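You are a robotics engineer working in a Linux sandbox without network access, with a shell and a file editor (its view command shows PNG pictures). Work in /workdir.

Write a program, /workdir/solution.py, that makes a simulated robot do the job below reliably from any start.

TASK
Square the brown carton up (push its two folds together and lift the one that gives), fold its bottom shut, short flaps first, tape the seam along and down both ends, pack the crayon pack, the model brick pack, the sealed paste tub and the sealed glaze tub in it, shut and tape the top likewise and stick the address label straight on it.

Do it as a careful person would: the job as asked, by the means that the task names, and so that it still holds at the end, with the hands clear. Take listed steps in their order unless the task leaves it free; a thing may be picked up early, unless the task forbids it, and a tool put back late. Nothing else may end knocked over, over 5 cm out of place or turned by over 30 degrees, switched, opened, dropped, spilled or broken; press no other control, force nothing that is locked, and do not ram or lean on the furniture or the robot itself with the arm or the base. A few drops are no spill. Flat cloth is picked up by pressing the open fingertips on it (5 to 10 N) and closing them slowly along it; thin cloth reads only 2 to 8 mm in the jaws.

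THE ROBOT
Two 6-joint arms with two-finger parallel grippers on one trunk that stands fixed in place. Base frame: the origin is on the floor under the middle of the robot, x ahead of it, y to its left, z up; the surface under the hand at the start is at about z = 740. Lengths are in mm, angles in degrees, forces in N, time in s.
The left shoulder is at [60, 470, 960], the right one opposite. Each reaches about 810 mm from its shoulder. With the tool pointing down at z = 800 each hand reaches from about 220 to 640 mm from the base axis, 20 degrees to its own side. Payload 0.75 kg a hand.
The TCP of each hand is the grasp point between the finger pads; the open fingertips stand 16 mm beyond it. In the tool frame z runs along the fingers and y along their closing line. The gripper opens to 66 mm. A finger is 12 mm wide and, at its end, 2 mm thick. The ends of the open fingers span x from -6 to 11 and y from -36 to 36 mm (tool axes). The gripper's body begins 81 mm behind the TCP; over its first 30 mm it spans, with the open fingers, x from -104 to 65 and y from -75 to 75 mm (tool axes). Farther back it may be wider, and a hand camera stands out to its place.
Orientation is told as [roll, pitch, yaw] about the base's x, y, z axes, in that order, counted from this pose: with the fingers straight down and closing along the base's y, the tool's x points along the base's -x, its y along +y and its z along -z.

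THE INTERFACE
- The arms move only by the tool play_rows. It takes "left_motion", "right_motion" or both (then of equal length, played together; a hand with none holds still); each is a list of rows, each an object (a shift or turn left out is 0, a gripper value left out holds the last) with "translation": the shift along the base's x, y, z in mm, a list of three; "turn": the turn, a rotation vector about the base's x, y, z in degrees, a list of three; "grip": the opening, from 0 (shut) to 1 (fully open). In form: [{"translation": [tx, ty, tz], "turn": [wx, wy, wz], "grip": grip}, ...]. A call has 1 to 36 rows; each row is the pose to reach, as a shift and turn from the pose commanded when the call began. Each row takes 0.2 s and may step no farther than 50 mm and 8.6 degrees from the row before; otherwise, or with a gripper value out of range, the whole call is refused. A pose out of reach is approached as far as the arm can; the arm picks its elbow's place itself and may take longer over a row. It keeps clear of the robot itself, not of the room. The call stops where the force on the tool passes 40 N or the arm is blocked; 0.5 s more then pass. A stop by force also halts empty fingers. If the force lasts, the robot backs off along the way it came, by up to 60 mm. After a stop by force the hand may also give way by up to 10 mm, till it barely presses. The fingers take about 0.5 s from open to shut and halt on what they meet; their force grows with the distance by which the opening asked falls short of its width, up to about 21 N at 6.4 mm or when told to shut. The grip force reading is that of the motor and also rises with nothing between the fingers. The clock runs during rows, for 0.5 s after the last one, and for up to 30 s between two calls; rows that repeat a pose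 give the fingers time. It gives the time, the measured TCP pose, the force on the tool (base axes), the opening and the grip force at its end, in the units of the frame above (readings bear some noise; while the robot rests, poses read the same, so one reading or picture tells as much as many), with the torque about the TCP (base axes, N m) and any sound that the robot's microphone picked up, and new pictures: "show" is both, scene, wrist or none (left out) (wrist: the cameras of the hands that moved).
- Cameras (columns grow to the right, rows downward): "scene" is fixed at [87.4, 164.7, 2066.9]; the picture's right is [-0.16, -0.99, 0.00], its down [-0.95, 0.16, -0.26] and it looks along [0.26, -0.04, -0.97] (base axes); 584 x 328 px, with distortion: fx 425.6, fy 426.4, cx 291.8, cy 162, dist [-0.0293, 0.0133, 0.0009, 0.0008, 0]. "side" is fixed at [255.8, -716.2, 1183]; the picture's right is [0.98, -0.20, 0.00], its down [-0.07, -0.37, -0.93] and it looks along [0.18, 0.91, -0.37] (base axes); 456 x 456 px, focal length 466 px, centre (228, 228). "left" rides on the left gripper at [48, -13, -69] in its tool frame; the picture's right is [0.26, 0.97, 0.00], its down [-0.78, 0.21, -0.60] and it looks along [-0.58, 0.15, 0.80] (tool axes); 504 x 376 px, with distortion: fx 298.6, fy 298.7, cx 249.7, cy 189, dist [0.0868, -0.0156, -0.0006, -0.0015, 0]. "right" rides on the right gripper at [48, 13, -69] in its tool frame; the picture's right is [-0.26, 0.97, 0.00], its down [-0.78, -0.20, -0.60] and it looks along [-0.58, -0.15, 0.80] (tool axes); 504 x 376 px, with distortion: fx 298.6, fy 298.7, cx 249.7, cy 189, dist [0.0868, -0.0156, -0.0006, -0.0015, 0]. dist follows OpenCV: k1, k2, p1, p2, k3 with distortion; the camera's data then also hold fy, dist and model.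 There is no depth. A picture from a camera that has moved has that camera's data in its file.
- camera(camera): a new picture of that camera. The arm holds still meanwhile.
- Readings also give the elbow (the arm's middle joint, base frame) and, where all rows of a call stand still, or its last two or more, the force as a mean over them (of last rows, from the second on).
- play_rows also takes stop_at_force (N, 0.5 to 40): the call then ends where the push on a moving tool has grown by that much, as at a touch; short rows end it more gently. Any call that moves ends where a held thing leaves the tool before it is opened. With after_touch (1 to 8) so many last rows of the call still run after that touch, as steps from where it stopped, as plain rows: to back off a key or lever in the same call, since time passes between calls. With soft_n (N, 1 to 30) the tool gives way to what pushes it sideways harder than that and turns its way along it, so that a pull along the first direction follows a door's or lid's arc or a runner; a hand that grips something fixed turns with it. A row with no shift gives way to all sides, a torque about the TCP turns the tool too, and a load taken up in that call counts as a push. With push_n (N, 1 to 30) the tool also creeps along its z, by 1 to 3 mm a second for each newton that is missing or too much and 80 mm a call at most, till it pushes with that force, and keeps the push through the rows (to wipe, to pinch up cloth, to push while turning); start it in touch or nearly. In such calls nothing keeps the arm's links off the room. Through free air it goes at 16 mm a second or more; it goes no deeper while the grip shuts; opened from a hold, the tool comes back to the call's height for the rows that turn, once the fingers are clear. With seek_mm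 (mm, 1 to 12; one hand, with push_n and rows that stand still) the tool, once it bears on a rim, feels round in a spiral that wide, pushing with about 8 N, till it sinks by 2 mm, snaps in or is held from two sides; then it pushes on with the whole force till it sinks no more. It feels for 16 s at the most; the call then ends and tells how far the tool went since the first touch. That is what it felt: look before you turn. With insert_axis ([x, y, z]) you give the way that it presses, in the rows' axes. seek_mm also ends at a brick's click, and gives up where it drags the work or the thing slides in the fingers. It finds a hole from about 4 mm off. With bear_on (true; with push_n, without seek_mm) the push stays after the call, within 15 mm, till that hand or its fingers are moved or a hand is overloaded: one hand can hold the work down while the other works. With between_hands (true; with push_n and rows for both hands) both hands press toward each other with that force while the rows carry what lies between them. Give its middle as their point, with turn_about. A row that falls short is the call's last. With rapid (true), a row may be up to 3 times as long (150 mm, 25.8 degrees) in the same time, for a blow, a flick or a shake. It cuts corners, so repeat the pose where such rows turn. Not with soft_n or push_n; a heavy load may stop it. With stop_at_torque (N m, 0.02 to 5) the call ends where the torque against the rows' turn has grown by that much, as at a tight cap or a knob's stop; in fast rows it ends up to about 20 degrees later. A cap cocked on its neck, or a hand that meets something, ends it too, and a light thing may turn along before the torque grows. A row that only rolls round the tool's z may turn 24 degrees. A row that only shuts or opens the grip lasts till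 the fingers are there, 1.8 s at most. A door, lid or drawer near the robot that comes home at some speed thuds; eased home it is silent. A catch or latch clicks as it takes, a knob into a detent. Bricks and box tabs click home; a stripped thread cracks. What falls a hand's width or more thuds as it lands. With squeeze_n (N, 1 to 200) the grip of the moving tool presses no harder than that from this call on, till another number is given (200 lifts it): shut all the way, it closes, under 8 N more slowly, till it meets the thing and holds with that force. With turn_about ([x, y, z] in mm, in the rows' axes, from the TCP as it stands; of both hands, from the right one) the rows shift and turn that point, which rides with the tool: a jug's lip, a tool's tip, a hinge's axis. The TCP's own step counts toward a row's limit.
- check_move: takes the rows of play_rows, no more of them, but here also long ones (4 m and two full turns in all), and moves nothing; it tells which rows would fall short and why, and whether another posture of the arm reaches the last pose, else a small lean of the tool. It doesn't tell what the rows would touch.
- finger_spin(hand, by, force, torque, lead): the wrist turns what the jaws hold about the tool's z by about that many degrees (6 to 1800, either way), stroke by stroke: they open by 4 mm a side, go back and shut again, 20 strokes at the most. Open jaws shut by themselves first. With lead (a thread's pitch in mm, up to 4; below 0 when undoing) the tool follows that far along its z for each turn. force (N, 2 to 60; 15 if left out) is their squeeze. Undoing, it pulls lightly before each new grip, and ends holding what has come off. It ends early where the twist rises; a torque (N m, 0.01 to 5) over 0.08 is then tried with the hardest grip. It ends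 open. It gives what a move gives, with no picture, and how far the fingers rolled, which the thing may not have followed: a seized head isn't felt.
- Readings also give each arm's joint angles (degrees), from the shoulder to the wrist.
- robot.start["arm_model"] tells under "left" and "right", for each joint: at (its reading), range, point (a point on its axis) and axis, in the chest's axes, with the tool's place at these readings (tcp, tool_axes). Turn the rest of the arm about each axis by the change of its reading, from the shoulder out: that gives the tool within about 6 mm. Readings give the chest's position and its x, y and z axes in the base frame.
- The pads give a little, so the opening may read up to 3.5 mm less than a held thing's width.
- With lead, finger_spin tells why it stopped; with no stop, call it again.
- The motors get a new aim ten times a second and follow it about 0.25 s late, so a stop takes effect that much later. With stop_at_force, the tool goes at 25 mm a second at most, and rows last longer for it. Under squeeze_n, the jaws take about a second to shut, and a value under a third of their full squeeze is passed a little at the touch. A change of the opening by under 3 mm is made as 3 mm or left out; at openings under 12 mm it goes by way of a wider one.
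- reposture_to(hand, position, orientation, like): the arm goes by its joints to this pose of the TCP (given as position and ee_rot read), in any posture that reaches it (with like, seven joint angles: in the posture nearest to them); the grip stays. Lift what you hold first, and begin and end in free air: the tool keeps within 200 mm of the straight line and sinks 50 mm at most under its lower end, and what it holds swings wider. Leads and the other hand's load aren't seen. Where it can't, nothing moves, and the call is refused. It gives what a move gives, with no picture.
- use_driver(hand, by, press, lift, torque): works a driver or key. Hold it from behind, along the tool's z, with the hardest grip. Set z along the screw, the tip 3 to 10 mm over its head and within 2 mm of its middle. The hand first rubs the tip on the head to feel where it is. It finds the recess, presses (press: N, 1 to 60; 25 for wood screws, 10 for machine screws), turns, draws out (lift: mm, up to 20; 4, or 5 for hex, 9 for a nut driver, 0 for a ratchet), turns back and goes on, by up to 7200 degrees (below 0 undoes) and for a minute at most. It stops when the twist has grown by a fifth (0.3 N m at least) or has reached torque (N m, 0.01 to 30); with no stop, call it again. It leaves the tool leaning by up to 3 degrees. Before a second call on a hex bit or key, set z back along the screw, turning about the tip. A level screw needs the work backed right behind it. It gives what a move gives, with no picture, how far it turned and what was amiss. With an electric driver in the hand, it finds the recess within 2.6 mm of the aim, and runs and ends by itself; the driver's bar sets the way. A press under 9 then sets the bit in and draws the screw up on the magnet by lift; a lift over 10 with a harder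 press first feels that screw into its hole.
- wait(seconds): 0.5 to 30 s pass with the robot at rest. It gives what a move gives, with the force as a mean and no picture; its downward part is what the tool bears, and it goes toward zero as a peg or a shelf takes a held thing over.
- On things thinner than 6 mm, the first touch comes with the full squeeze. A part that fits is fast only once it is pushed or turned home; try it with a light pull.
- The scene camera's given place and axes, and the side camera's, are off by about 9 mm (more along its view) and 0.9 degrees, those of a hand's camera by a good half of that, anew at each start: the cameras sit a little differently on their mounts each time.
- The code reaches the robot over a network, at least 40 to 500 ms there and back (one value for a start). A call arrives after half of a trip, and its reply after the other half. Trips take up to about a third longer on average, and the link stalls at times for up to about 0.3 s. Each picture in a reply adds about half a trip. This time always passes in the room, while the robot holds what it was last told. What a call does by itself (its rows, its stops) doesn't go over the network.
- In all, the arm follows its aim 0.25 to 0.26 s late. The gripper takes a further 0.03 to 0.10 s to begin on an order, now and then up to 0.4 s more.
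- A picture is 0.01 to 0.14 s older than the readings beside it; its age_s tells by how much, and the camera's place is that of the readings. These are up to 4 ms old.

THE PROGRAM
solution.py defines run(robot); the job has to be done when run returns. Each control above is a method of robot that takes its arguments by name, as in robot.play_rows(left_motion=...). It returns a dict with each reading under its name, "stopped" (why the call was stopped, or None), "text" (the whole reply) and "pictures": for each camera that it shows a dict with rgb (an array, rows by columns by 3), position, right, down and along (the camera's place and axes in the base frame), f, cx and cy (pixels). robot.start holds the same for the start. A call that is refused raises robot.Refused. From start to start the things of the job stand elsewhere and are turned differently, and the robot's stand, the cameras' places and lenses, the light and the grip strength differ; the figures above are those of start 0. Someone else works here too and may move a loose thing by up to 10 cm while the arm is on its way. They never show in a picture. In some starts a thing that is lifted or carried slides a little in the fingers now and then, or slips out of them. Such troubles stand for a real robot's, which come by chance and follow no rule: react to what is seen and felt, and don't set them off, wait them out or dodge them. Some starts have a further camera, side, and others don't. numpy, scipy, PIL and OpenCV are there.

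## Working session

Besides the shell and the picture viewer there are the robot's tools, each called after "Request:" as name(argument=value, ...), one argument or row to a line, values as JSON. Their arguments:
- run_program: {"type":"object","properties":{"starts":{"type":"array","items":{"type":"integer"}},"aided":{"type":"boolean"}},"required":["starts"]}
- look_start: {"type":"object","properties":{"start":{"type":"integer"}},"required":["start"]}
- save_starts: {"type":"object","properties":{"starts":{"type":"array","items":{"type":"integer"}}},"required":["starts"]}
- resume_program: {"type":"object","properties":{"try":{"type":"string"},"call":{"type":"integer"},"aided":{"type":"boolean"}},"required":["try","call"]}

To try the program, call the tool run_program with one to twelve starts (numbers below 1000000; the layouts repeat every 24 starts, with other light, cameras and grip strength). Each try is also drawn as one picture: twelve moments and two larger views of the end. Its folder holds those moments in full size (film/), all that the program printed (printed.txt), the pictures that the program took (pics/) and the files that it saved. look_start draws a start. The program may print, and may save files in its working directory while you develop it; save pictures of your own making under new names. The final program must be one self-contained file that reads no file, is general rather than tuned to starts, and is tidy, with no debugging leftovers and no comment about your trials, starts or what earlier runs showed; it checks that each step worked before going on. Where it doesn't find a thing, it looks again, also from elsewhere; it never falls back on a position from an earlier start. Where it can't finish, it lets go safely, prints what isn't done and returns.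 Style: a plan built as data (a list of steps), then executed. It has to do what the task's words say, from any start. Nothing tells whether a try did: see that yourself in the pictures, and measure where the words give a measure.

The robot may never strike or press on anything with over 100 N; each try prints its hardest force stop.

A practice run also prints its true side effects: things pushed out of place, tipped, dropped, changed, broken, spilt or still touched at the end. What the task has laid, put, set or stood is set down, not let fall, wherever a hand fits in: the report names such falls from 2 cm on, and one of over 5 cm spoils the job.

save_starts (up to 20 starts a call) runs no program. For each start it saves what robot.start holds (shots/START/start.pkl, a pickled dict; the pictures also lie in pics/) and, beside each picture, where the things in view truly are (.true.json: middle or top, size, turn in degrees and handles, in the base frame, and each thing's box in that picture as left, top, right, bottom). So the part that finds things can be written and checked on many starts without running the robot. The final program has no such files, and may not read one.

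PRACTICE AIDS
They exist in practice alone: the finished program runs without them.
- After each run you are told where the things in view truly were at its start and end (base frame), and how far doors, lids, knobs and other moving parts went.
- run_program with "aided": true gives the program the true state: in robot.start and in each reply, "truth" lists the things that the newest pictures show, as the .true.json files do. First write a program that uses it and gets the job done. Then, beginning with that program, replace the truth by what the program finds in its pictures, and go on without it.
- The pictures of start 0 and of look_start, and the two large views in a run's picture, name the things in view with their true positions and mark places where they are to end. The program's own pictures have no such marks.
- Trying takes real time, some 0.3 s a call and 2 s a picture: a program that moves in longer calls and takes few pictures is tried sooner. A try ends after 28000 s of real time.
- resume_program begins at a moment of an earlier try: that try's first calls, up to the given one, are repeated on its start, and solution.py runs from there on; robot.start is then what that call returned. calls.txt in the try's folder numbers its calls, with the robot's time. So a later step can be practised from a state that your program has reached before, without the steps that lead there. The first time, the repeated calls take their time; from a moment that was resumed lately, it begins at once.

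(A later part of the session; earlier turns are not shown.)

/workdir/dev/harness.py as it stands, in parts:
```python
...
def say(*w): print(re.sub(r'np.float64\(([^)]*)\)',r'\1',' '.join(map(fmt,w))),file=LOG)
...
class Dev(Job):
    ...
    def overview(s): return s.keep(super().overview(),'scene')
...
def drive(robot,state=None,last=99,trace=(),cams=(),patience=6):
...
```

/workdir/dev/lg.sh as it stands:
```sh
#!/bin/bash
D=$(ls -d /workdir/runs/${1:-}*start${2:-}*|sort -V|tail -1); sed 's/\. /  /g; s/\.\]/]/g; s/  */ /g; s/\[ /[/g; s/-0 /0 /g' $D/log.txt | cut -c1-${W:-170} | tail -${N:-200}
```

```bash
cd /workdir; cat src/carton.py src/things.py src/world.py; cat dev/harness.py; cat dev/st.sh dev/sum.sh dev/sol.sh
```

```text
from arm import *

# ---------------------------------------------------------------- the carton

BOARD, FLAP = 3.3, 76.0
LENGTH, WIDTH, HEIGHT = 226.6, 156.6, 104.6
TOP, FLOOR = HEIGHT / 2, 2 * BOARD - HEIGHT / 2
WALLS = {'left': (False, 1), 'right': (False, -1), 'back': (True, 1), 'front': (True, -1)}
LONG, SHORT = ('front', 'back'), ('left', 'right')
ENDS = {'top': 1, 'bottom': -1}
CORNERS = A([(x, y, z) for x in (-.5, .5) for y in (-.5, .5) for z in (-.5, .5)])


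def border(points):
    """A face's lines, anticlockwise as seen from outside: start, end and a point within."""
    return np.stack([points, np.roll(points, -1, 0), np.broadcast_to(points.mean(0), points.shape)], 1)


class Block:
    def __init__(self, pose, size):
        self.pose, self.size = pose, A(size, float)

    @property
    def corners(self):
        return self.pose(CORNERS * self.size)

    def rim(self, spacing=12):
        """Points along its edges."""
        corners = self.corners
        edges = [(corners[i], corners[i | bit]) for i in range(8) for bit in (1, 2, 4) if not i & bit]
        return np.vstack([np.linspace(a, b, int(np.linalg.norm(b - a) / spacing) + 2) for a, b in edges])

    def distance(self, points):
        over = np.abs(self.pose.inv()(points)) - self.size / 2
        return (np.linalg.norm(np.maximum(over, 0), axis=1) + np.minimum(over.max(1), 0)).min(initial=1e3)

    @property
    def borders(self):
        """Those of its two faces across y; each face's low one comes first."""
        return np.vstack([border(self.corners[face]) for face in ([0, 4, 5, 1], [6, 2, 3, 7])])


class Carton:
    """Its frame lies in its middle: x along the long walls toward the left one, z toward the top."""

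    def __init__(self, pose, opening=90.0, flaps=None):
        self.pose, self.opening = pose, opening
        self.flaps = dict(flaps or {(w, e): 0.0 for w in WALLS for e in ENDS})

    def at(self, pose):
        return Carton(pose, self.opening, self.flaps)

    def opened(self, opening):
        """At another opening, with the front wall where it is."""
        other = Carton(self.pose, opening, self.flaps)
        return other.at(self.pose + (self.wall('front').p - other.wall('front').p))

    def turned_over(self):
        """The same carton with its ends, and its long walls, named the other way round."""
        swap = {'top': 'bottom', 'bottom': 'top', 'front': 'back', 'back': 'front'}
        return Carton(self.pose @ Pose(R=rx(180)), 180 - self.opening, {(swap.get(w, w), swap[e]): a for (w, e), a in self.flaps.items()})

    def set(self, walls, angle):
        self.flaps.update({(wall, 'top'): angle for wall in walls})

    def angles(self, walls):
        return A([self.flaps[wall, 'top'] for wall in walls])

    @property
    def corners(self):
        return np.vstack([block.corners for block in self.blocks().values()])

    @property
    def hull(self):
        corners = self.pose.inv()(self.corners)
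        return Block(self.pose @ Pose((corners.max(0) + corners.min(0)) / 2), np.ptp(corners, axis=0))

    @property
    def footprint(self):
        hull = self.hull
        return Block(hull.pose, hull.size + 400 * np.abs(hull.pose.R[2]).round())

    def wall(self, name):
        """The middle of its inner face; x along it, y outward, z toward the top."""
        long, side = WALLS[name]
        across = rz(180 - self.opening)[:, 0]
        if long:
            return self.pose @ Pose(side * 75 * across, rz(90 - 90 * side))
        return self.pose @ Pose(side * 110 * X, rz(90 - self.opening - 90 * side))

    def flap(self, name, end, angle=None):
        """The middle of its crease; x along the crease, y outward, z toward its free edge."""
        angle = self.flaps[name, end] if angle is None else angle
        height = 50.6 if name in LONG else 46.7
        return self.wall(name) @ Pose(R=ry(90 - 90 * ENDS[end])) @ Pose([0, BOARD / 2, height], rx(angle))

    def leaf(self, name, end, angle=None):
        return Block(self.flap(name, end, angle) @ Pose([0, 0, FLAP / 2]), [213.2 if name in LONG else 143.2, BOARD, FLAP])

    def blocks(self):
        found = {}
        for name in WALLS:
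            found[name] = Block(self.wall(name) @ Pose([0, BOARD / 2, 0]), [220, BOARD, 101.2] if name in LONG else [150, BOARD, 93.4])
            for end in ENDS:
                found[name, end] = self.leaf(name, end)
        return found

    def shape(self, like=None):
        """Its lines, without those along folds that lie flat in like, and the blocks that may hide them."""
        like, blocks, lines = like or self, self.blocks(), []
        for key, block in blocks.items():
            if key in WALLS:
                plain = [k for k, end in ((0, 'bottom'), (2, 'top')) if abs(like.flaps[key, end]) < 20]
                plain += [1 if key in LONG else 3] if like.opening < 20 else []
            else:
                plain = [0] if abs(like.flaps[key]) < 20 else []
            lines.append(np.delete(block.borders, plain + [4 + (4 - k) % 4 for k in plain], 0))
        return np.vstack(lines), list(blocks.values())
from sight import *

# ---------------------------------------------------------------- the rigid things, as convex parts of one tint each

CELL = 3.0
GRID = np.stack(np.meshgrid(np.arange(120, 860, CELL), np.arange(-680, 620, CELL), [0], indexing='ij'), -1)[:, :, 0]


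def cuboid(size, middle=(0, 0, 0)):
    return CORNERS * size + middle


def drum(radius, low, high, middle=(0, 0)):
    return np.vstack([ring(radius, z, middle) for z in (low, high)])


class Body:
    def __init__(self, level, period, bulk, *parts, prints=()):
        """level: its origin's usual height; period: the turn after which it looks the same; bulk: blocks that fill it."""
        self.level, self.period, self.bulk, self.parts, self.prints = level, period, bulk, parts, prints
        self.size, self.middle = bulk[0].size, np.mean([points.mean(0) for _, points in parts], 0)

    def blocks(self, pose):
        return [Block(pose @ block.pose, block.size) for block in self.bulk]

    def spot(self, view, near=None, within=1e4, rest=None):
        """The pose at which its colours match the picture best, and how well, up to 1."""
        rest = rest or Pose([0, 0, self.level])
        patches = [(tint, rest(points)) for tint, points in self.parts + self.prints]
        half = int(max(np.linalg.norm(points[:, :2], axis=1).max() for _, points in patches) / CELL) + 6
        seen = {}
        for tint, points in patches:
            grid = GRID + [0, 0, points[:, 2].max()]
            seen[tint] = np.float32(np.where(view.shows(grid), view.sample(view.tinted(tint), view.project(grid)), .3))
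        allowed = True if near is None else np.linalg.norm(GRID[..., :2] - near[:2], axis=2) < within
        found = []
        for yaw in np.arange(0, self.period, 8):
            plan = np.zeros((2 * half + 1,) * 2, np.uint8)
            for tint, points in patches:
                corners = np.int32(np.rint((points @ rz(yaw).T)[:, 1::-1] / CELL * 16 + half * 16))
                cv2.fillConvexPoly(plan, cv2.convexHull(corners), list(seen).index(tint) + 1, shift=4)
            score = 1
            for k, level in enumerate(seen.values()):
                own = np.float32(plan == k + 1)
                beside = cv2.dilate(own, np.ones((11, 11))) - cv2.dilate(own, np.ones((3, 3)))
                match = cv2.filter2D(level, -1, own / own.sum() - beside / beside.sum(), borderType=cv2.BORDER_CONSTANT)
                score *= np.maximum(match, 0) ** (1 / len(seen))
            score = score * allowed
            found.append((score.max(), score.argmax(), yaw))
        score, cell, yaw = max(found)
        return Pose(GRID.reshape(-1, 3)[cell], rz(yaw)) @ rest, score

    def fit(self, views, pose, spread, move=nudged, screens=()):
        """The pose at which its outlines lie on the pictures' edges, and the fit."""
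        x = np.zeros(len(spread))
        for search in (True, False):
            now = move(pose, x)
            pieces = [(view.edges(tint), now.inv()(outline(view, now(points)))) for view in views for tint, points in self.parts]
            lines = np.vstack([piece for _, piece in pieces])
            owner = np.repeat(range(len(pieces)), [len(piece) for _, piece in pieces])
            sights = [(edges, owner == k) for k, (edges, _) in enumerate(pieces)]
            fit = Fit(sights, lambda x: (move(pose, x)(lines), list(screens)), spread, search, x)
            x = fit.x
        return move(pose, x), fit


def pack(tint, size, label):
    top = size[2] / 2 * Z
    return Body(TRAY + top[2], 180, [Block(Pose(), size)], (tint, cuboid(size)), (tint, cuboid([*size[:2], 0], top)),
                prints=(('white', cuboid([*label, 0], top)),))


def tub(tint, width, height):
    return Body(TRAY + height / 2, 1, [Block(Pose(), [width, width, height])], (tint, drum(width / 2, height / 2 - 9, height / 2)))


TRAY, ROLL = TABLE + 8, (-105.5, 60.5)
GUN_BULK = [Block(Pose([-229, 33.5, -6]), [130, 22, 46]), Block(Pose([-30, 12, 0]), [84, 52, 58]), Block(Pose([-130, 30, -26]), [110, 70, 6])]
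GUN_BULK += [Block(Pose([*ROLL, 0], rz(a)), [104, 42, 58]) for a in (0, 45, 90, 135)]
ITEMS = {'crayon pack': pack('red', [100, 46, 20], [76, 28]), 'model brick pack': pack('yellow', [72, 46, 34], [54, 28]),
         'paste tub': tub('blue', 52, 40), 'glaze tub': tub('green', 42, 38)}
THINGS = {**ITEMS,
          'tape gun': Body(TABLE + 29, 360, GUN_BULK, ('orange', drum(53.5, -24, 24, ROLL)), ('red', ring(37, 24, ROLL)),
                           ('red', cuboid([130, 21, 34], [-229, 33.5, 0]))),
          'label': Body(TABLE + 75, 360, [Block(Pose([26, 0, -37.5]), [118, 120, 75])],
                        ('black', cuboid([110, 120, 70], [30, 0, -36])), ('white', cuboid([114, 76, 0])))}
STUCK_LABEL = Body(0, 180, [Block(Pose(), [114, 76, 0])], ('white', cuboid([114, 76, 0])))
GUN_HEAD = Body(0, 360, GUN_BULK, ('orange', drum(53.5, -24, 24, ROLL)), ('orange', drum(12.3, -24, 24)))


def hanging_label(droop):
    """The border of the label's printed face, in the axes of the hand that pinches its end."""
    slopes = np.radians(droop * np.linspace(0, 1, 6) ** .6)
    middle = np.cumsum([(2.8, 0, -1)] + [(0, -19 * np.sin(a), 19 * np.cos(a)) for a in slopes], 0)
    return border(np.vstack([middle - 38 * X, middle[::-1] + 38 * X]))
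from things import *

# ---------------------------------------------------------------- keeping clear

FINGER = A([(14.5, -.5, 6, 1.6, 1.5), (11, -1.2, 6.3, 2.6, 2.3), (6, -2.3, 6.6, 4, 3.2), (0, -3.5, 7, 5.5, 4.2), (-9, -5.3, 7.5, 7.8, 5.5),
            (-20, -7.5, 8.3, 10.5, 7), (-33, -8, 9, 13, 10), (-49, -9, 9, 15, 13), (-67, -10, 10, 16, 15)])
BODY = A([(0, y, -96, 17) for y in range(-60, 61, 20)] + [(50, y, -82, 18) for y in (-8, 8)]
         + [(35, 0, -108, 22), (-45, 0, -112, 27), (-82, 0, -112, 28), (0, 0, -125, 36), (0, 0, -160, 36), (0, 0, -200, 42)], float)
STEEPEST = .7  # the sine of the fingers' slope beyond which the tape gun may swing round between them


def finger_balls(gap):
    return A([(x, side * (gap / 2 + y), z, r) for z, *xs, y, r in FINGER for x in xs for side in (-1, 1)])


def balls(arm, q, gap, fingers=True, load=True):
    """The arm, its hand and what that holds, as balls: middles and radii."""
    tool, elbow, wrist, joints = arm.chain(q + arm.error[:6])
    hand = np.vstack([BODY] + [finger_balls(gap)] * fingers + [arm.carried] * load)
    bend = arm.shoulder + turn(joints[1] * -11.3) @ (elbow - arm.shoulder) * .95
    links = [elbow + (wrist - elbow) * k / 6 for k in range(6)] + [bend + (arm.shoulder - bend) * k / 5 for k in range(4)]
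    return arm.base(arm.error)(np.vstack([tool(hand[:, :3]), links])), np.r_[hand[:, 3], [36] * len(links)]


class Space:
    """What one arm has to keep clear of."""

    def __init__(self, arm, blocks, other=None, gap=None):
        self.arm, self.gap = arm, arm.gap if gap is None else gap
        self.middles = A([b.pose.p for b in blocks])
        self.axes = A([b.pose.R for b in blocks])
        self.halves = A([b.size / 2 for b in blocks])
        self.other = other

    def to_blocks(self, points):
        over = np.abs((points - self.middles[:, None]) @ self.axes) - self.halves[:, None]
        return np.linalg.norm(np.maximum(over, 0), axis=2) + np.minimum(over.max(2), 0)

    def distances(self, q, fingers=True):
        points, radii = balls(self.arm, q, self.gap, fingers)
        found = (self.to_blocks(points) - radii).min(1)
        if self.arm.holds == 'tape gun':
            found = np.r_[(STEEPEST - abs(self.arm.chain(q)[0].R[2, 2])) * 200, found]
        if self.other is None:
            return found
        return np.r_[found, (np.linalg.norm(points[:, None] - self.other[0], axis=2) - self.other[1] - radii[:, None]).min()]

    def clearance(self, q, fingers=True):
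        return self.distances(q, fingers).min()

    def clearance_of(self, pose, gap):
        """That of the fingers alone, at this pose of the hand."""
        fingers = finger_balls(gap)
        return (self.to_blocks(pose(fingers[:, :3])) - fingers[:, 3]).min()

    def free(self, a, b, need):
        """Whether the straight way in joint space keeps the clearance that need asks for."""
        reach = np.abs(b - a) @ [12, 12, 9, 4, 4.5, 2]
        done = 0.0
        while done < 1:
            q = a + (b - a) * done
            spare = self.clearance(q) - need(q)
            if spare < 0:
                return False
            done += max(spare, 6) / max(reach, 1)
        return True

    def route(self, start, goal, margin=25):
        """Joint angles to pass through, found by growing a tree from either end."""
        weight = A([3, 3, 2, .7, 1, .5])
        ends = [(q, self.clearance(q) - 1.5, self.arm.fk(q).p) for q in (start, goal)]

        def need(q):
            p = self.arm.fk(q).p
            return min([margin] + [c + .12 * np.linalg.norm(p - at) for _, c, at in ends])

        if self.free(start, goal, need):
            return [goal]
        chance = np.random.default_rng(0)
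        trees = [[(start, None)], [(goal, None)]]
        for i in range(1500):
            aim = np.clip(start + (goal - start) * chance.random() + chance.normal(size=6) * (15 + i / 8) * A([.6, .6, .6, 1, 1, 1]), *(LIMITS + [4, -4]).T)
            tips = []
            for tree in trees:
                near = min(tree, key=lambda node: np.linalg.norm((node[0] - aim) * weight))
                for share in (1, .4, .15):
                    q = near[0] + (aim - near[0]) * share
                    if self.free(near[0], q, need):
                        tree.append((q, near))
                        tips += tree[-1:] if share == 1 else []
                        break
            if len(tips) == 2:
                way = branch(tips[0])[::-1] + branch(tips[1])[1:]
                short = [0]
                while short[-1] < len(way) - 1:
                    short.append(next(k for k in range(len(way) - 1, short[-1], -1) if k == short[-1] + 1 or self.free(way[short[-1]], way[k], need)))
                return [way[k] for k in short[1:]]
        raise Unreachable(f'no free way for the {self.arm.name} arm')


def branch(node):
    return [node[0]] + branch(node[1]) if node else []
"""logging wrapper for production classes"""
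import sys,os,pickle,time,traceback; sys.path[:0]=['/workdir/src','/workdir/dev']
import viz; from viz import *
from plan import *
LOG=open('log.txt','a',buffering=1)
TRACE=[None]
def fmt(w):
    if isinstance(w,(float,np.floating)): return '%.2f'%w if abs(w)<10 else '%.1f'%w
    return str(w)
def say(*w): print(re.sub(r'np.float64\(([^)]*)\)',r'\1',' '.join(map(fmt,w))),file=LOG)
class Counted:
    def __init__(s,robot,n=0): s.robot,s.n,s.start,s.Refused=robot,n,robot.start,robot.Refused
    def __getattr__(s,k):
        f=getattr(s.robot,k)
        def g(*a,**kw):
            try: r=f(*a,**kw)
            except s.Refused as e: say('    REFUSED',k,e); raise
            s.n+=1
            if r.get('stopped'): say('    STOP',s.n,r['stopped'][:150])
            for l in r['text'].splitlines():
                if l.startswith('heard') and not TRACE[0]: say('    ',s.n,l[:80])
                elif not re.match('left_|right_|time|chest|truth|heard|stopped|(left|right) joints allow|force stops|picture',l) and l.strip(): say('    TEXT',s.n,l[:150])
            return r
        return g
def like(t,c):
    """truth carton t, named like c"""
    best=None
    for k in(t,t.turned_over()):
        sw={'front':'back','back':'front','left':'right','right':'left'}
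        for m in(k,Carton(k.pose@Pose(R=rz(180)),k.opening,{(sw[w],e):a for (w,e),a in k.flaps.items()})):
            d=m.pose.apart(c.pose)[1]
            if best is None or d<best[0]: best=(d,m)
    return best[1]
class Dev(Job):
    def __init__(s,robot):
        s.tr={}; s.now={}; s.shots=0; s.G=None; s.tc=None; s.recent={}; super().__init__(Counted(robot))
    def play(s,tracks,*a,**k):
        g={m:m.goal for m in tracks}; super().play(tracks,*a,**k)
        for m in tracks:
            if m.pose.apart(m.target)[0]>14: say('    OFF',s.robot.n,m.name,(m.pose.p-m.target.p).round(),m.goal.round())
        with open('track.txt','a') as f:
            for m in tracks: print(s.robot.n,int(m.side),int(bool(m.holds)),*np.r_[m.goal,m.q-m.goal,m.drift,m.trim,m.sag(m.goal,m.force),m.goal-g[m],m.force].round(3),file=f)
    def note(s,*w): say('   ',*w)
    def read(s,r):
        super().read(r)
    def picture(s,c):
        r=s.robot.camera(camera=c); s.read(r) if 'left_position' in r else 0
        s.now={t['name']:t for t in r.get('truth') or []}
        for k,n in NAMES.items():
            if n in s.now and n in s.tr and k not in [a.holds for a in s.arms] and k not in s.grips and np.linalg.norm(A(s.now[n]['centre'])-s.tr[n]['centre'])>8: say('    MOVED',s.robot.n,k,s.tr[n]['centre'],s.now[n]['centre'],s.now[n]['yaw']-s.tr[n]['yaw'])
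        s.tr.update(s.now); s.recent.update(s.now); s.shots+=1; return r['pictures'][c]
    def keep(s,v,c):
        v.id='%04d%s'%(s.robot.n,c[0]); v.truth=s.now
        pickle.dump(dict(rgb=cv2.imencode('.png',v.rgb)[1],hidden=np.packbits(v.hidden),pose=v.pose,f=v.f,centre=v.centre,truth=s.now,carton=s.carton,G=s.G,places=s.places,grip=dict(s.grips),L=(s.L.pose,s.L.gap),R=(s.R.pose,s.R.gap)),open('v%s.pkl'%v.id,'wb')); return v
    def view(s,arm): return s.keep(super().view(arm),arm.name)
    def overview(s): return s.keep(super().overview(),'scene')
    def true(s,c):
        t=true_carton(s.recent,s.tc)
        if t is None or s.G is None: return None
        s.tc=t; return like(t.at(s.G@t.pose),c)
    def camera_error(s,v,sp):
        e=super().camera_error(v,sp); say('    camera',e.p,turn_of(e.R)); return e
    def calibrate(s):
        super().calibrate(); t=s.tr.get('brown carton')
        if t: t=lying(Pose([*t['centre'][:2],TABLE],rz(wrap(t['yaw']+90,180))),2); s.G=s.carton.pose@t.pose.inv(); say('    gauge',offset_of(s.carton.pose,t.pose))
        for a in s.arms: say('   ',a.name,a.error,a.mount.p)
    def carton_views(s,aside):
        s.recent={}; s.views=super().carton_views(aside); return s.views
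    def judge(s,c,fit):
        t=s.true(c); ok=super().judge(c,fit); T=lambda k:A([k.flaps[w,'top'] for w in WALLS]).round()
        say('    carton',s.views[0].id,c.pose.p.round(),'%.0f'%bearing_of(c.pose.R[:,0]),'open %.0f'%c.opening,T(c),'share %.2f/%d'%(fit.share,fit.found),'' if ok else 'BAD',*(['err',offset_of(c.pose,t.pose),'%.0f'%(c.opening-t.opening),T(t)] if t else []))
        return ok
    def thing(s,tag,n,P):
        t=s.tr.get(NAMES[n]); e=offset_of(P,s.G@true_pose(n,t))[[0,1,3,2]] if t and s.G else ''
        if t and s.G: e[3]=wrap(e[3],THINGS[n].period)
        say('   ',tag,n,s.robot.n,P.p.round(),'err',e); return P
    def find(s,n): return s.thing('find',n,super().find(n))
    def confirm(s,n,arm): return s.thing('confirm',n,super().confirm(n,arm))
    def label_slip(s,v):
        P,f=super().label_slip(v); say('    slip',v.id,f.x,'%.2f/%d'%(f.share,f.found)); return P,f
    def see_in_carton(s,n):
        P=super().see_in_carton(n); t=s.tr.get(NAMES[n]); say('    in carton',s.robot.n,P and P.p.round(),*([s.carton.pose.inv()(s.G(t['centre'])).round(),t.get('tilt')] if t and s.G else [])); return P
    def check_hold(s,a,w):
        if a.holds in ITEMS:
            s.view(a); t=s.now.get(NAMES[a.holds]); H=a.pose@s.grips[a.holds].inv()
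            say('    hold',s.robot.n,a.gap,*([H.inv()(s.G(t['centre'])).round(),t.get('tilt')] if t and s.G else []))
        super().check_hold(a,w)
    def step(s,name,*args):
        k=next((i for i in range(FIRST[s.stage],len(STEPS)) if STEPS[i]==(name,*args) and i>=s.next),None) if name not in('recover','clear_hands') else None
        if name=='recover': s.next=FIRST[s.stage]; s.skip=0
        if k is not None and k<s.skip: s.next=k+1; return
        if k is not None and k>s.last: raise KeyboardInterrupt
        say(k,name,*args,'@%d'%s.robot.n); TRACE[:]=[k in s.trace,*s.cams]
        try: super().step(name,*args)
        except Exception as e:
            say('FAILED @%d'%s.robot.n,repr(e)[:200],*['%s:%d'%(f.name,f.lineno) for f in traceback.extract_tb(e.__traceback__)[2:]]); s.overview()
            s.fails+=1
            if s.fails>s.patience: raise KeyboardInterrupt
            raise
        if k is not None:
            s.next=k+1; s.stage=max(i for i,f in enumerate(FIRST) if f<=s.next); r,s.robot,s.views,s.reply=s.robot,s.robot.n,None,None; pickle.dump(s,open('s%02d_%d.pkl'%(s.next,r.n),'wb')); s.robot=r
    def gun_grip(s,guess):
        g,f=super().gun_grip(guess); t=s.tr.get('red tape gun'); P=s.R.pose@g.inv()
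        say('    grip',s.robot.n,'pitch %.1f'%turn_of(g.R@(DOWN@rz(180)).T)[1],'roll %.1f'%turn_of(g.R@(DOWN@rz(180)).T)[0],g.p-GUN_GRIP.p,'share %.2f/%d'%(f.share,f.found),*(['err',(P([-141.5,50.5,0])-s.G(t['centre']))@s.carton.pose.R,(P([-235.5,33.5,0])-s.G(t['handles'][0]))@s.carton.pose.R] if t and s.G else [])); return g,f
    def perform(s,frame,moves):
        if not TRACE[0]: return super().perform(frame,moves)
        for m in moves:
            super().perform(frame,[m]); snd=s.sounds; s.recent={}; v=s.overview() if TRACE[0]!='side' else None
            for c in TRACE[1:]:
                if c=='side': cv2.imwrite('side%04d.png'%s.robot.n,s.picture('side')['rgb'][:,:,::-1])
                else: s.view(s.L if c=='left' else s.R)
            t=s.true(s.carton); F=s.carton.pose; s.sounds=snd
            hands=['%s%s%s g%.0f'%(a.name[0],str(F.inv()(a.target([2.8,0,16])).round()).replace('.',''),str(((a.pose([2.8,0,16])-a.target([2.8,0,16]))@F.R).round()).replace('.',''),a.gap) for k,a in enumerate(s.arms) if m.poses[k]]
            g=s.recent.get('red tape gun')
            if g and t and s.R.holds:
                T=(s.G.inv()@t.pose).inv(); c,h=T(g['centre']),T(g['handles'][0]); d=c-h; le=np.degrees(np.arctan2(-d[0],-d[2]))-10.25; st=np.degrees(np.arcsin(d[1]/95.5))
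                Rg=ry(le)@np.column_stack([-Z,-X,Y]); ro=c+Rg@[141.5,-50.5,0]+[0,d[1]*1.4,-TOP]; W=F.inv()@s.R.target@s.grips['tape gun'].inv(); M=F.inv()@s.R.pose@s.grips['tape gun'].inv(); lean=lambda P:np.degrees(np.arctan2(-P.R[0,0],-P.R[2,0]))
                hands=['want',(W.p-TOP*Z).round(),'%.0f'%lean(W),'read',(M.p-TOP*Z).round(),'%.0f'%lean(M),'true',ro.round(),'%.0f st%.0f g%.1f'%(le,st,s.R.gap),snd[6:]]
            say('     .',s.robot.n,*hands,*(['c',F.inv()(t.pose.p).round(),turn_of(F.R.T@t.pose.R).round(),'%.0f'%t.opening,A([t.flaps[w,'top'] for w in WALLS]).round()] if t else []))
STEPS=[st for _,steps in PLAN for st in steps]
FIRST=list(np.cumsum([0]+[len(st) for _,st in PLAN]))
def drive(robot,state=None,last=99,trace=(),cams=(),patience=6):
    if state:
        b=pickle.load(open(state,'rb')); n=b.robot; b.robot=Counted(robot,n); b.read(robot.start); b.room={**ROOM,'leaflet':b.room['leaflet']}; d=Dev(robot); b.__dict__={**d.__dict__,**b.__dict__}; [setattr(a,'__dict__',{**e.__dict__,**a.__dict__}) for a,e in zip(b.arms,d.arms)]
    else: b=Dev(robot); b.next=b.stage=0
    b.skip,b.next,b.last,b.trace,b.cams,b.fails,b.patience=b.next,FIRST[b.stage],last,trace,cams,0,patience
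    try: carry_out(b,PLAN[b.stage:])
    except KeyboardInterrupt: pass
    return b
#!/bin/bash
# st.sh run start from to : the log between step numbers
W=${W:-150} N=9999 /workdir/dev/lg.sh $1 $2 | awk -v a=$3 -v b=${4:-$3} '/^[0-9]+ [a-z_]+ /{k=$1} k>=a&&k<=b' | grep -vE "misfits|camera|^ (left|right) \[|left the tool" | sed 's/ \[0 0 0 0\]$//; s/\[0 0 0\] //; s/ err \[[^]]*\]/ e/'
#!/bin/bash
# sum.sh run [pattern]: the noteworthy lines of each start
for D in $(ls -d /workdir/runs/$1*start*); do s=${D##*start}; echo "== $s"
W=${W:-170} N=9999 /workdir/dev/lg.sh $1 $s | awk '/^[0-9]+ [a-z_]+ /{k=$1} {print k":"$0}' | grep -vE "left the tool" | grep -E "FAILED|leant|STOP|BAD|MOVED|REFUSED${2:+|$2}" | sed 's/: */:/; s/Failed(//; s/ err \[/ e[/'; done
#!/bin/bash
# sol.sh last [state-run next]
cd /workdir; ST=None
if [ -n "$2" ]; then F=$(ls runs/$2/s$(printf %02d $3)_*.pkl | tail -1); ST="'/workdir/$F'"; echo $F; fi
cat > solution.py <<EE
import sys; sys.path.insert(0,'/workdir/dev')
from harness import *
def run(robot): drive(robot,$ST,$1,[$4],'$5'.split(),${P:-6})
EE
```

```bash
cd /workdir; dev/st.sh 102 106 9 10 | cut -c1-150 | head -90
```

```text
9 bring_to_work @286
10 fold_long_flaps @286
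 TEXT 298 taken
 298 l[-9 94 118][0 0 -0] g0 r[9 -94 118][-1 0 1] g0 c [0 0 -0] [0 0 -0] 90 [90 99 0 -1]
 TEXT 300 taken
 300 l[-9 80 113][0 -1 0] g0 r[9 -80 113][0 0 1] g0 c [1 0 -0] 90 [90 99 7 6]
 TEXT 302 taken
 302 l[-9 70 112][0 5 0] g0 r[9 -70 112][-1 0 2] g0 c [1 2 -0] [0 0 -3] 88 [90 99 11 12]
 TEXT 304 taken
 304 l[-9 60 109][1 5 2] g0 r[9 -60 109][-1 0 1] g0 c [1 1 -0] [0 0 -5] 88 [90 99 18 20]
 TEXT 306 taken
 306 l[-9 51 104][1 -1 1] g0 r[9 -51 104][-1 -1 -0] g0 c [2 -1 -0] [0 0 -5] 88 [90 99 28 30]
 TEXT 308 taken
 308 l[-9 42 98][0 2 4] g0 r[9 -42 98][0 0 -1] g0 c [1 -1 -0] [0 0 -5] 88 [90 99 35 42]
 TEXT 310 taken
 310 l[-5 35 90][0 -2 1] g0 r[5 -35 90][3 1 -1] g0 c [3 -1 -0] [0 0 -5] 90 [90 99 50 53]
 TEXT 312 taken
 312 l[-1 29 82][1 -3 1] g0 r[1 -29 82][1 0 -1] g0 c [3 0 -0] [0 0 -5] 90 [90 99 61 63]
 TEXT 314 taken
 314 l[3 25 72][1 -1 1] g0 r[-3 -25 72][0 -1 -0] g0 c [3 -1 -0] [0 0 -5] 90 [90 99 71 72]
 TEXT 316 taken
 316 l[8 23 62][0 -1 2] g0 r[-8 -23 62][3 0 2] g0 c [4 0 -0] [0 0 -4] 92 [90 99 80 81]
 TEXT 318 taken
 318 l[12 23 52][0 -1 3] g0 r[-12 -23 52][7 1 4] g0 c [4 0 -0] [0 0 -4] 93 [90 99 90 90]
 TEXT 320 taken
 320 l[12 25 51][0 -4 3] g0 r[-12 -25 51][7 1 4] g0 c [4 -1 -0] [0 0 -4] 93 [90 99 90 90]
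 TEXT 322 taken
 322 l[20 35 59][2 -8 1] g0 c [4 -1 -0] [0 0 -4] 93 [90 99 82 90]
 TEXT 324 taken
 324 l[32 25 61][0 1 2] g22 c [4 -1 -0] [0 0 -4] 93 [90 99 79 90]
 TEXT 326 taken
 326 l[44 14 62][0 6 2] g44 c [4 -2 -0] [0 0 -4] 93 [90 99 76 90]
 TEXT 328 taken
 328 l[55 4 63][-1 5 3] g66 c [4 -2 -0] [0 0 -4] 93 [90 99 74 90]
 TEXT 330 taken
 330 l[66 0 54][-1 3 2] g66 c [4 -2 -0] [0 0 -4] 93 [90 99 82 90]
 TEXT 332 taken
 332 l[66 0 54][0 3 2] g66 c [4 -2 -0] [0 0 -4] 93 [90 99 83 90]
 TEXT 334 taken
 334 l[66 0 54][1 3 -1] g66 c [4 -2 -0] [0 0 -4] 93 [90 99 89 90]
 TEXT 336 taken
 336 r[-57 -25 91][-1 1 -1] g0 c [4 0 -0] [0 0 -4] 93 [90 99 89 90]
 TEXT 340 taken
 TEXT 341 taken
 TEXT 342 taken
 carton 0340r [407 -116 867] 109 open 92 [90 90 91 90] share 0.54/493 e 0 [90 99 89 90]
FAILED @342 Failed('the carton has moved out of good reach') fold_long_flaps:318
 TEXT 343 taken
None recover @343
 TEXT 352 taken
 TEXT 355 taken
 TEXT 356 taken
 carton 0352l [408 -116 867] 110 open 92 [90 91 52 55] share 0.63/662 e 0 [90 99 52 53]
9 bring_to_work @356
 TEXT 385 taken
 TEXT 390 taken
 TEXT 391 taken
 carton 0385l [413 -120 867] 113 open 90 [90 91 53 55] share 0.65/592 e -1 [90 99 52 53]
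10 fold_long_flaps @391
 TEXT 403 taken
 403 l[-6 33 104][-1 1 2] g0 r[5 -31 103]g0 c [1 0 -0] [0 0 0] 90 [90 99 52 53]
 TEXT 405 taken
 405 l[-4 34 89][0 -3 1] g0 r[3 -32 87][1 0 -1] g0 c [1 0 -0] 90 [90 99 54 57]
 TEXT 407 taken
 407 l[-3 31 85][-1 -1 1] g0 r[2 -30 83][0 1 -3] g0 c [1 0 -0] 90 [90 99 57 64]
 TEXT 409 taken
 409 l[-1 29 81][-1 0 -2] g0 r[0 -28 80][0 1 -4] g0 c [1 0 -0] 90 [90 99 63 69]
 TEXT 411 taken
 411 l[1 27 77][0 1 -4] g0 r[-2 -27 76][-1 1 -5] g0 c [1 0 -0] 90 [90 99 69 74]
 TEXT 413 taken
 413 l[3 26 73][0 0 -4] g0 r[-3 -25 72][0 1 -5] g0 c [1 1 -0] 90 [90 99 75 78]
 TEXT 415 taken
 415 l[5 24 69][-1 1 -3] g0 r[-5 -24 68][1 1 -6] g0 c [0 1 -0] 91 [89 99 79 83]
 TEXT 417 taken
 417 l[7 23 65][-1 2 -3] g0 r[-7 -23 64][2 2 -6] g0 c [1 2 -0] [0 0 1] 92 [90 99 83 88]
 TEXT 419 taken
 419 l[8 23 60][-1 2 -2] g0 r[-9 -23 60][3 2 -4] g0 c [1 2 -0] [0 0 1] 93 [90 99 86 90]
 TEXT 421 taken
 421 l[10 23 56][-1 2 -2] g0 r[-10 -23 56][5 2 -0] g0 c [1 2 -0] [0 0 1] 93 [90 99 90 90]
 TEXT 423 taken
 423 l[12 23 52][-1 1 3] g0 r[-12 -23 52][6 1 4] g0 c [1 1 -0] [0 0 1] 93 [90 99 90 90]
 TEXT 425 taken
 425 l[12 25 51][-1 -1 3] g0 r[-12 -25 51][7 2 4] g0 c [1 1 -0] [0 0 1] 93 [90 99 90 90]
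 TEXT 427 taken
 427 l[20 35 59][-1 -5 3] g0 c [1 1 -0] [0 0 1] 93 [90 99 80 90]
 TEXT 429 taken
 429 l[32 25 61][-1 4 4] g22 c [1 0 -0] [0 0 1] 93 [90 99 78 90]
 TEXT 431 taken
 431 l[44 14 62][-1 8 5] g44 c [1 0 -0] [0 0 1] 93 [90 99 74 90]
 TEXT 433 taken
```

```bash
cd /workdir; sed -i 's/(left|right) joints allow|force stops|picture/(left|right) joints allow|force stops|picture|taken/' dev/harness.py; sed -i 's/| grep -vE "misfits|camera|/| grep -vE "TEXT [0-9]+ taken|misfits|camera|/' dev/st.sh; dev/st.sh 102 106 15 17 | cut -c1-150; echo; dev/st.sh 102 112 9 14 | grep -v '^ [0-9]* [lr]\[' | cut -c1-150
```

```text
15 turn_over @559
 carton 0586l [407 -101 818] 106 open 93 [90 90 90 90] share 0.73/551 e 0 [91 98 90 90]
 carton 0622l [347 -9 792] 94 open 88 [1 1 0 -0] share 0.66/558 e 0 [1 1 1 0]
16 spread_long_flaps @629
 carton 0653l [344 -7 792] 94 open 88 [1 1 -68 -67] share 0.68/731 e 0 [1 1 -68 -66]
17 pack crayon pack @658
 find crayon pack 664 [427 170 758] e
 packing -6.04 [16.3 0 26 ] [55 5 -45.7] 180.0
FAILED @664 Failed('there is no room to pack the crayon pack') pack:484
None recover @665
 carton 0672l [344 -7 792] 94 open 88 [1 1 -68 -67] share 0.68/739 e 0 [1 1 -68 -66]
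17 pack crayon pack @676
 find crayon pack 682 [428 170 758] e
 packing -6.24 [16.3 0 26 ] [55 5 -45.7] 180.0
FAILED @682 Failed('there is no room to pack the crayon pack') pack:484

9 bring_to_work @312
10 fold_long_flaps @312
 carton 0366r [408 -119 867] 108 open 92 [90 90 92 91] share 0.54/429 e 0 [91 94 90 90]
FAILED @368 Failed('the carton has moved out of good reach') fold_long_flaps:318
None recover @369
 carton 0378l [408 -120 867] 108 open 92 [89 95 53 56] share 0.63/557 e 0 [89 94 53 53]
9 bring_to_work @382
 carton 0410l [407 -117 867] 113 open 90 [89 95 53 55] share 0.66/496 e 0 [89 94 52 53]
10 fold_long_flaps @418
 carton 0472r [407 -117 867] 113 open 92 [90 90 93 90] share 0.61/465 e 0 [90 94 90 90]
11 fetch_gun @474
 find tape gun 480 [570 -331 769] e
 confirm tape gun 485 [569 -334 769] e
12 tape @489
 grip 492 pitch 0.6 roll -0.3 [0.3 0 0.8] share 0.61/49 e [-1.3 -2.6 0.6]
 grip 495 pitch 0.9 roll -0.4 [1.4 -0.4 1.8] share 0.56/52 e [-3.1 -4.6 0.3]
 499 heard: rip
 502 heard: rip
 504 heard: rip
 507 heard: rip
 512 heard: rip
 523 heard: rip, rip
 524 heard: rip
 525 heard: rip
 526 heard: rip, rip
 527 heard: rip
 528 heard: rip
 538 heard: rip
 542 heard: rip
 548 heard: snap
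13 put_back tape gun @554
None recover @562
 carton 0569l [390 -71 867] 113 open 93 [90 90 70 88] share 0.50/398 e 0 [91 94 90 90]
 tape [0.84, 0.64, 0.62, 0.61, 0.6, 0.78, 0.82, 0.82, 0.7, 0.71, 0.72, 0.68, 0.73, 0.68, 1.1, 1.21, 1.16, 1.05, 1.05, 1.04]
9 bring_to_work @580
 carton 0607l [412 -125 867] 114 open 92 [90 90 90 90] share 0.43/344 e 0 [90 94 90 90]
10 fold_long_flaps @615
 carton 0667r [411 -125 867] 114 open 92 [90 90 90 90] share 0.30/226 BAD e 0 [91 94 90 90]
 carton 0672r [411 -124 867] 114 open 92 [90 90 90 90] share 0.33/285 BAD e 0 [91 94 90 90]
 carton 0677r [411 -124 867] 114 open 93 [90 90 90 90] share 0.29/217 BAD e 0 [91 94 90 90]
FAILED @679 Failed('the carton does not show as expected') fold_long_flaps:314 see_carton:137
```

```bash
cd /workdir; grep -n -A12 "548 heard" runs/102_start112/log.txt | cut -c1-220; ls runs/102_start112 | head -5; sed -n 545,564p runs/102_start112/calls.txt | cut -c1-200; awk '$1>=546 && $1<=562' runs/102_start112/track.txt | cut -d' ' -f1-15
```

```text
214:     548 heard: snap
215-13 put_back tape gun @554
216-    STOP 559 stopped in row 4 (right hand): the held thing left the tool; the commanded pose is now the measured one
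217-FAILED @561 Stopped('stopped in row 4 (right hand): the held thing left the tool; the commanded pose is now the measured one') put_back:391 move:337 play:38 play:304
218-    TEXT 562 taken
219-None recover @562
220-    TEXT 569 taken
221-    TEXT 573 taken
222-    TEXT 574 taken
223-    carton 0569l [390. -71. 867.] 113 open 93 [90. 90. 70. 88.] share 0.50/398  err [ 0.   0.   0.5  0.2 -0.   0. ] 0 [91. 94. 90. 90.]
224-    TEXT 577 taken
225-    TEXT 580 taken
226-    tape [0.84, 0.64, 0.62, 0.61, 0.6, 0.78, 0.82, 0.82, 0.7, 0.71, 0.72, 0.68, 0.73, 0.68, 1.1, 1.21, 1.16, 1.05, 1.05, 1.04]
calls.txt
film
film.png
log.txt
pics
545 1003.9 s play_rows
546 1006.5 s play_rows
547 1008.5 s play_rows
548 1010.4 s play_rows
549 1012.1 s play_rows
550 1015.0 s play_rows
551 1021.2 s play_rows
552 1022.0 s reposture_to
553 1024.2 s play_rows
554 1029.4 s play_rows
555 1033.8 s play_rows
556 1037.0 s play_rows
557 1040.3 s play_rows
558 1041.1 s reposture_to
559 1042.8 s play_rows
560 1043.6 s reposture_to
561 1044.4 s reposture_to
562 1044.4 s camera
563 1051.8 s play_rows
564 1053.2 s play_rows
546 1 1 82.953 36.956 82.849 74.585 -63.104 -105.485 -0.254 0.116 -0.091 0.171 -0.341 -0.045
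547 1 1 82.032 33.735 86.488 73.726 -62.561 -98.74 -0.284 0.247 -0.05 0.063 -0.306 -0.162
548 1 1 80.993 30.601 90.185 72.71 -61.989 -91.795 -0.162 0.241 -0.034 -0.026 -0.192 -0.027
549 1 1 81.004 29.259 89.379 73.747 -61.452 -86.083 -0.082 0.085 0.228 -0.06 -0.371 1.866
550 -1 0 30.972 38.825 68.389 66.59 73.028 -119.898 0.124 -0.07 0.041 -0.158 -0.106 0.066
551 -1 0 11.992 -30.685 121.473 -4.035 80.312 13.034 0.353 0.161 -0.218 -0.198 0.081 0.37
553 1 1 80.938 23.749 83.858 79.842 -58.555 -98.359 -0.012 0.187 -0.051 0.238 -0.383 1.502
554 1 1 54.319 -10.758 118.69 62.661 -35.402 -55.959 0.211 0.253 -0.17 0.05 -0.413 0.96
555 1 1 14.324 12.837 119.072 -61.044 -53.419 -21.675 -0.165 0.412 0.049 -0.177 -0.182 0.65
556 1 1 3.488 -1.82 112.39 -69.188 -97.414 -42.405 0.089 0.071 0.25 -0.236 -0.068 0.677
557 1 1 -6.605 17.236 117.808 -118.935 -72.203 -32.842 -0.11 -0.112 0.459 -0.175 -0.077 0.591
```

```bash
cd /workdir; ls runs/102_start112/v05[4-8]* runs/102_start112/film; cat dev/sv.py; python3 dev/sv.py 102_start112 2 1.2 0562s 0569l 0573r 0574s
```

```text
runs/102_start112/v0562s.pkl
runs/102_start112/v0569l.pkl
runs/102_start112/v0573r.pkl
runs/102_start112/v0574s.pkl
runs/102_start112/v0577l.pkl
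runs/102_start112/v0580r.pkl

runs/102_start112/film:
00_0s.png
01_502s.png
02_682s.png
03_824s.png
04_844s.png
05_1068s.png
06_1173s.png
07_1180s.png
08_1191s.png
09_1198s.png
10_1214s.png
11_1226s.png
"""sv.py run cols scale ids... : show saved views"""
import sys; sys.path.insert(0,'/workdir/dev')
from viz import *
import eyes
D=sorted(glob.glob('/workdir/runs/%s*'%sys.argv[1]))[0] if '_' not in sys.argv[1] else '/workdir/runs/'+sys.argv[1]
T=[]
for i in sys.argv[4:]:
  for f in sorted(glob.glob(D+'/v*%s*.pkl'%i.rjust(4,'0'))):
    v=load(f); im=v.rgb[:,:,::-1].copy(); im=np.ascontiguousarray(im[::-1,::-1]) if v.id[-1]!='s' else im; cv2.putText(im,v.id,(4,14),0,.5,(0,255,255),1); T.append(im)
sheet(T,int(sys.argv[2]),float(sys.argv[3]))
```

View /workdir/m.png

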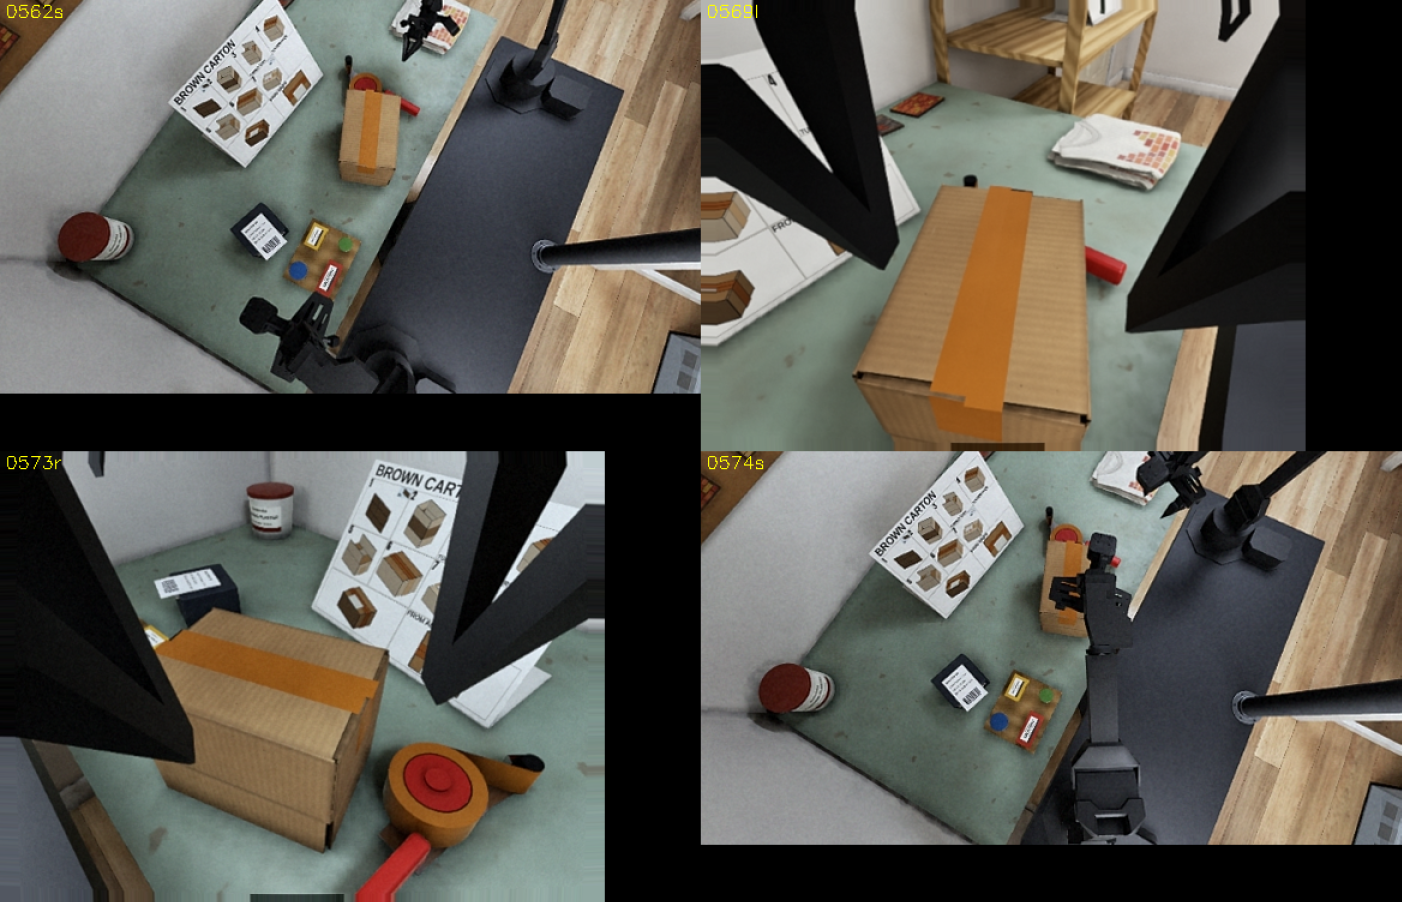

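```bash
cd /workdir; ls runs/102_start112/ | grep -v "^v" | tr '\n' ' '; cat runs/102_start112/printed.txt; cat > solution.py <<'EE'
import sys; sys.path.insert(0,'/workdir/dev')
from harness import *
import harness
def send(s,aims,grips=()):
    Rig.send(s,aims,grips); v=s.overview(); t=s.now.get('red tape gun')
    say('   gap',s.robot.n,s.R.gap,s.reply.get('right_grip_force'),s.R.goal.round(),t and (t['centre'],t.get('tilt'),t['handles']))
Dev.send=send
def run(robot): drive(robot,'/workdir/runs/102_start112/s13_554.pkl',13,[],[],0)
EE
```

```text
calls.txt film film.png log.txt pics printed.txt s01_72.pkl s02_80.pkl s03_141.pkl s04_186.pkl s05_250.pkl s06_250.pkl s07_250.pkl s08_250.pkl s09_312.pkl s10_312.pkl s10_418.pkl s10_615.pkl s11_474.pkl s12_489.pkl s13_554.pkl solution.py track.txt fold_long_flaps: the carton has moved out of good reach
put_back: stopped in row 4 (right hand): the held thing left the tool; the commanded pose is now the measured one
```

Request:
resume_program(
  try="102_start112",
  call=554,
  aided=true,
)

```text
start 112: the program ran to its end; ended at 1045 s after 12 calls; force stops 0; side effects: none; picture: runs/103_start112/film.png
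truly, at the start (base frame, mm): brown carton middle [389.0, 39.0, 742.0], turned -68.0 degrees; crayon pack middle [297.0, 344.0, 758.0], turned -87.0 degrees; brown carton inside top [347.0, 23.0, 818.0], turned -68.0 degrees; model brick pack middle [391.0, 258.0, 765.0], turned -87.0 degrees; sealed paste tub middle [386.0, 368.0, 768.0], turned -87.0 degrees; sealed glaze tub middle [302.0, 236.0, 767.0], turned -87.0 degrees; address label middle [517.0, 331.0, 815.0], turned -108.0 degrees; brown carton left bottom flap middle [297.0, 41.0, 748.0], turned to 0.0 degrees (shut 90.0, open 0.0); brown carton front bottom flap middle [306.0, 7.0, 742.0], turned to 0.0 degrees (shut 90.0, open 0.0); brown carton left wall middle [376.0, 72.0, 748.0], turned to 2.0 degrees (shut 90.0, open 0.0); brown carton back bottom flap middle [361.0, -133.0, 751.0], turned to 0.0 degrees (shut 90.0, open 0.0); brown carton left top flap middle [455.0, 103.0, 748.0], turned to 0.0 degrees (shut 90.0, open 0.0); brown carton back wall middle [444.0, -100.0, 751.0], turned to 178.0 degrees (shut 90.0, open 0.0); brown carton front top flap middle [471.0, 72.0, 742.0], turned to 0.0 degrees (shut 90.0, open 0.0); brown carton right bottom flap middle [378.0, -164.0, 744.0], turned to -0.0 degrees (shut 90.0, open 0.0); brown carton back top flap middle [527.0, -67.0, 751.0], turned to 0.0 degrees (shut 90.0, open 0.0)
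truly, at the end (base frame, mm): brown carton middle [341.0, -120.0, 866.0], turned -65.0 degrees; crayon pack middle [297.0, 344.0, 758.0], turned -87.0 degrees; brown carton inside top [411.0, -87.0, 911.0], turned -65.0 degrees; model brick pack middle [391.0, 258.0, 765.0], turned -87.0 degrees; sealed paste tub middle [386.0, 368.0, 768.0], turned -87.0 degrees; sealed glaze tub middle [302.0, 236.0, 767.0], turned -87.0 degrees; address label middle [517.0, 331.0, 815.0], turned -108.0 degrees; red tape gun middle [445.0, -268.0, 769.0], turned -26.0 degrees; brown carton right wall middle [460.0, -191.0, 866.0], turned to 87.5 degrees (shut 90.0, open 0.0); brown carton right bottom flap middle [445.0, -156.0, 911.0], turned to 93.5 degrees (shut 90.0, open 0.0); brown carton right top flap middle [460.0, -191.0, 782.0], turned to -0.0 degrees (shut 90.0, open 0.0); brown carton front bottom flap middle [376.0, -104.0, 917.0], turned to 90.2 degrees (shut 90.0, open 0.0); brown carton front top flap middle [342.0, -120.0, 778.0], turned to 0.5 degrees (shut 90.0, open 0.0); brown carton back bottom flap middle [448.0, -77.0, 917.0], turned to 90.4 degrees (shut 90.0, open 0.0); brown carton back wall middle [483.0, -60.0, 866.0], turned to 92.5 degrees (shut 90.0, open 0.0); folded t-shirt middle [420.0, -613.0, 771.0], turned -89.0 degrees
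truly, parts that move: brown carton left bottom flap turns from 90 (shut) to 0 (open) degrees: 0 at the start, 0 to 153.7 on the way, 90.8 at the end; brown carton front bottom flap turns from 90 (shut) to 0 (open) degrees: 0 at the start, -2.2 to 90.4 on the way, 90.2 at the end; brown carton left wall turns from 90 (shut) to 0 (open) degrees: 2 at the start, 2 to 135 on the way, 87.5 at the end; brown carton back bottom flap turns from 90 (shut) to 0 (open) degrees: 0 at the start, -4.4 to 90.5 on the way, 90.4 at the end; brown carton left top flap turns from 90 (shut) to 0 (open) degrees: 0 at the start, 0 to 0 on the way, 0 at the end; brown carton back wall turns from 90 (shut) to 0 (open) degrees: 178 at the start, 45 to 178 on the way, 92.5 at the end; brown carton front top flap turns from 90 (shut) to 0 (open) degrees: 0 at the start, -0.5 to 2.7 on the way, 0.5 at the end; brown carton right bottom flap turns from 90 (shut) to 0 (open) degrees: -0 at the start, -0 to 158.7 on the way, 93.5 at the end
```

```bash
cd /workdir; cut -c1-200 runs/103_start112/log.txt
```

```text
13 put_back tape gun @554
   gap 556 21.7 31.1 [ 14.  13. 119. -61. -53. -22.] ([533.0, -216.0, 1006.0], 82, [[456.0, -168.0, 1036.0]])
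   gap 558 21.7 31.5 [  3.  -2. 112. -69. -97. -42.] ([403.0, -255.0, 1254.0], 111, [[320.0, -244.0, 1209.0]])
   gap 560 21.7 31.0 [  -7.   17.  118. -119.  -72.  -33.] ([443.0, -325.0, 905.0], 56, [[348.0, -328.0, 908.0]])
    STOP 562 stopped in row 4 (right hand): the held thing left the tool; the commanded pose is now the measured one
   gap 563 0.00 25.7 [  12.   22.  117. -156.  -46.  -14.] ([445.0, -268.0, 769.0], 0, [[353.0, -243.0, 769.0]])
FAILED @565 Stopped('stopped in row 4 (right hand): the held thing left the tool; the commanded pose is now the measured one') put_back:391 move:337 play:38 play:304
```

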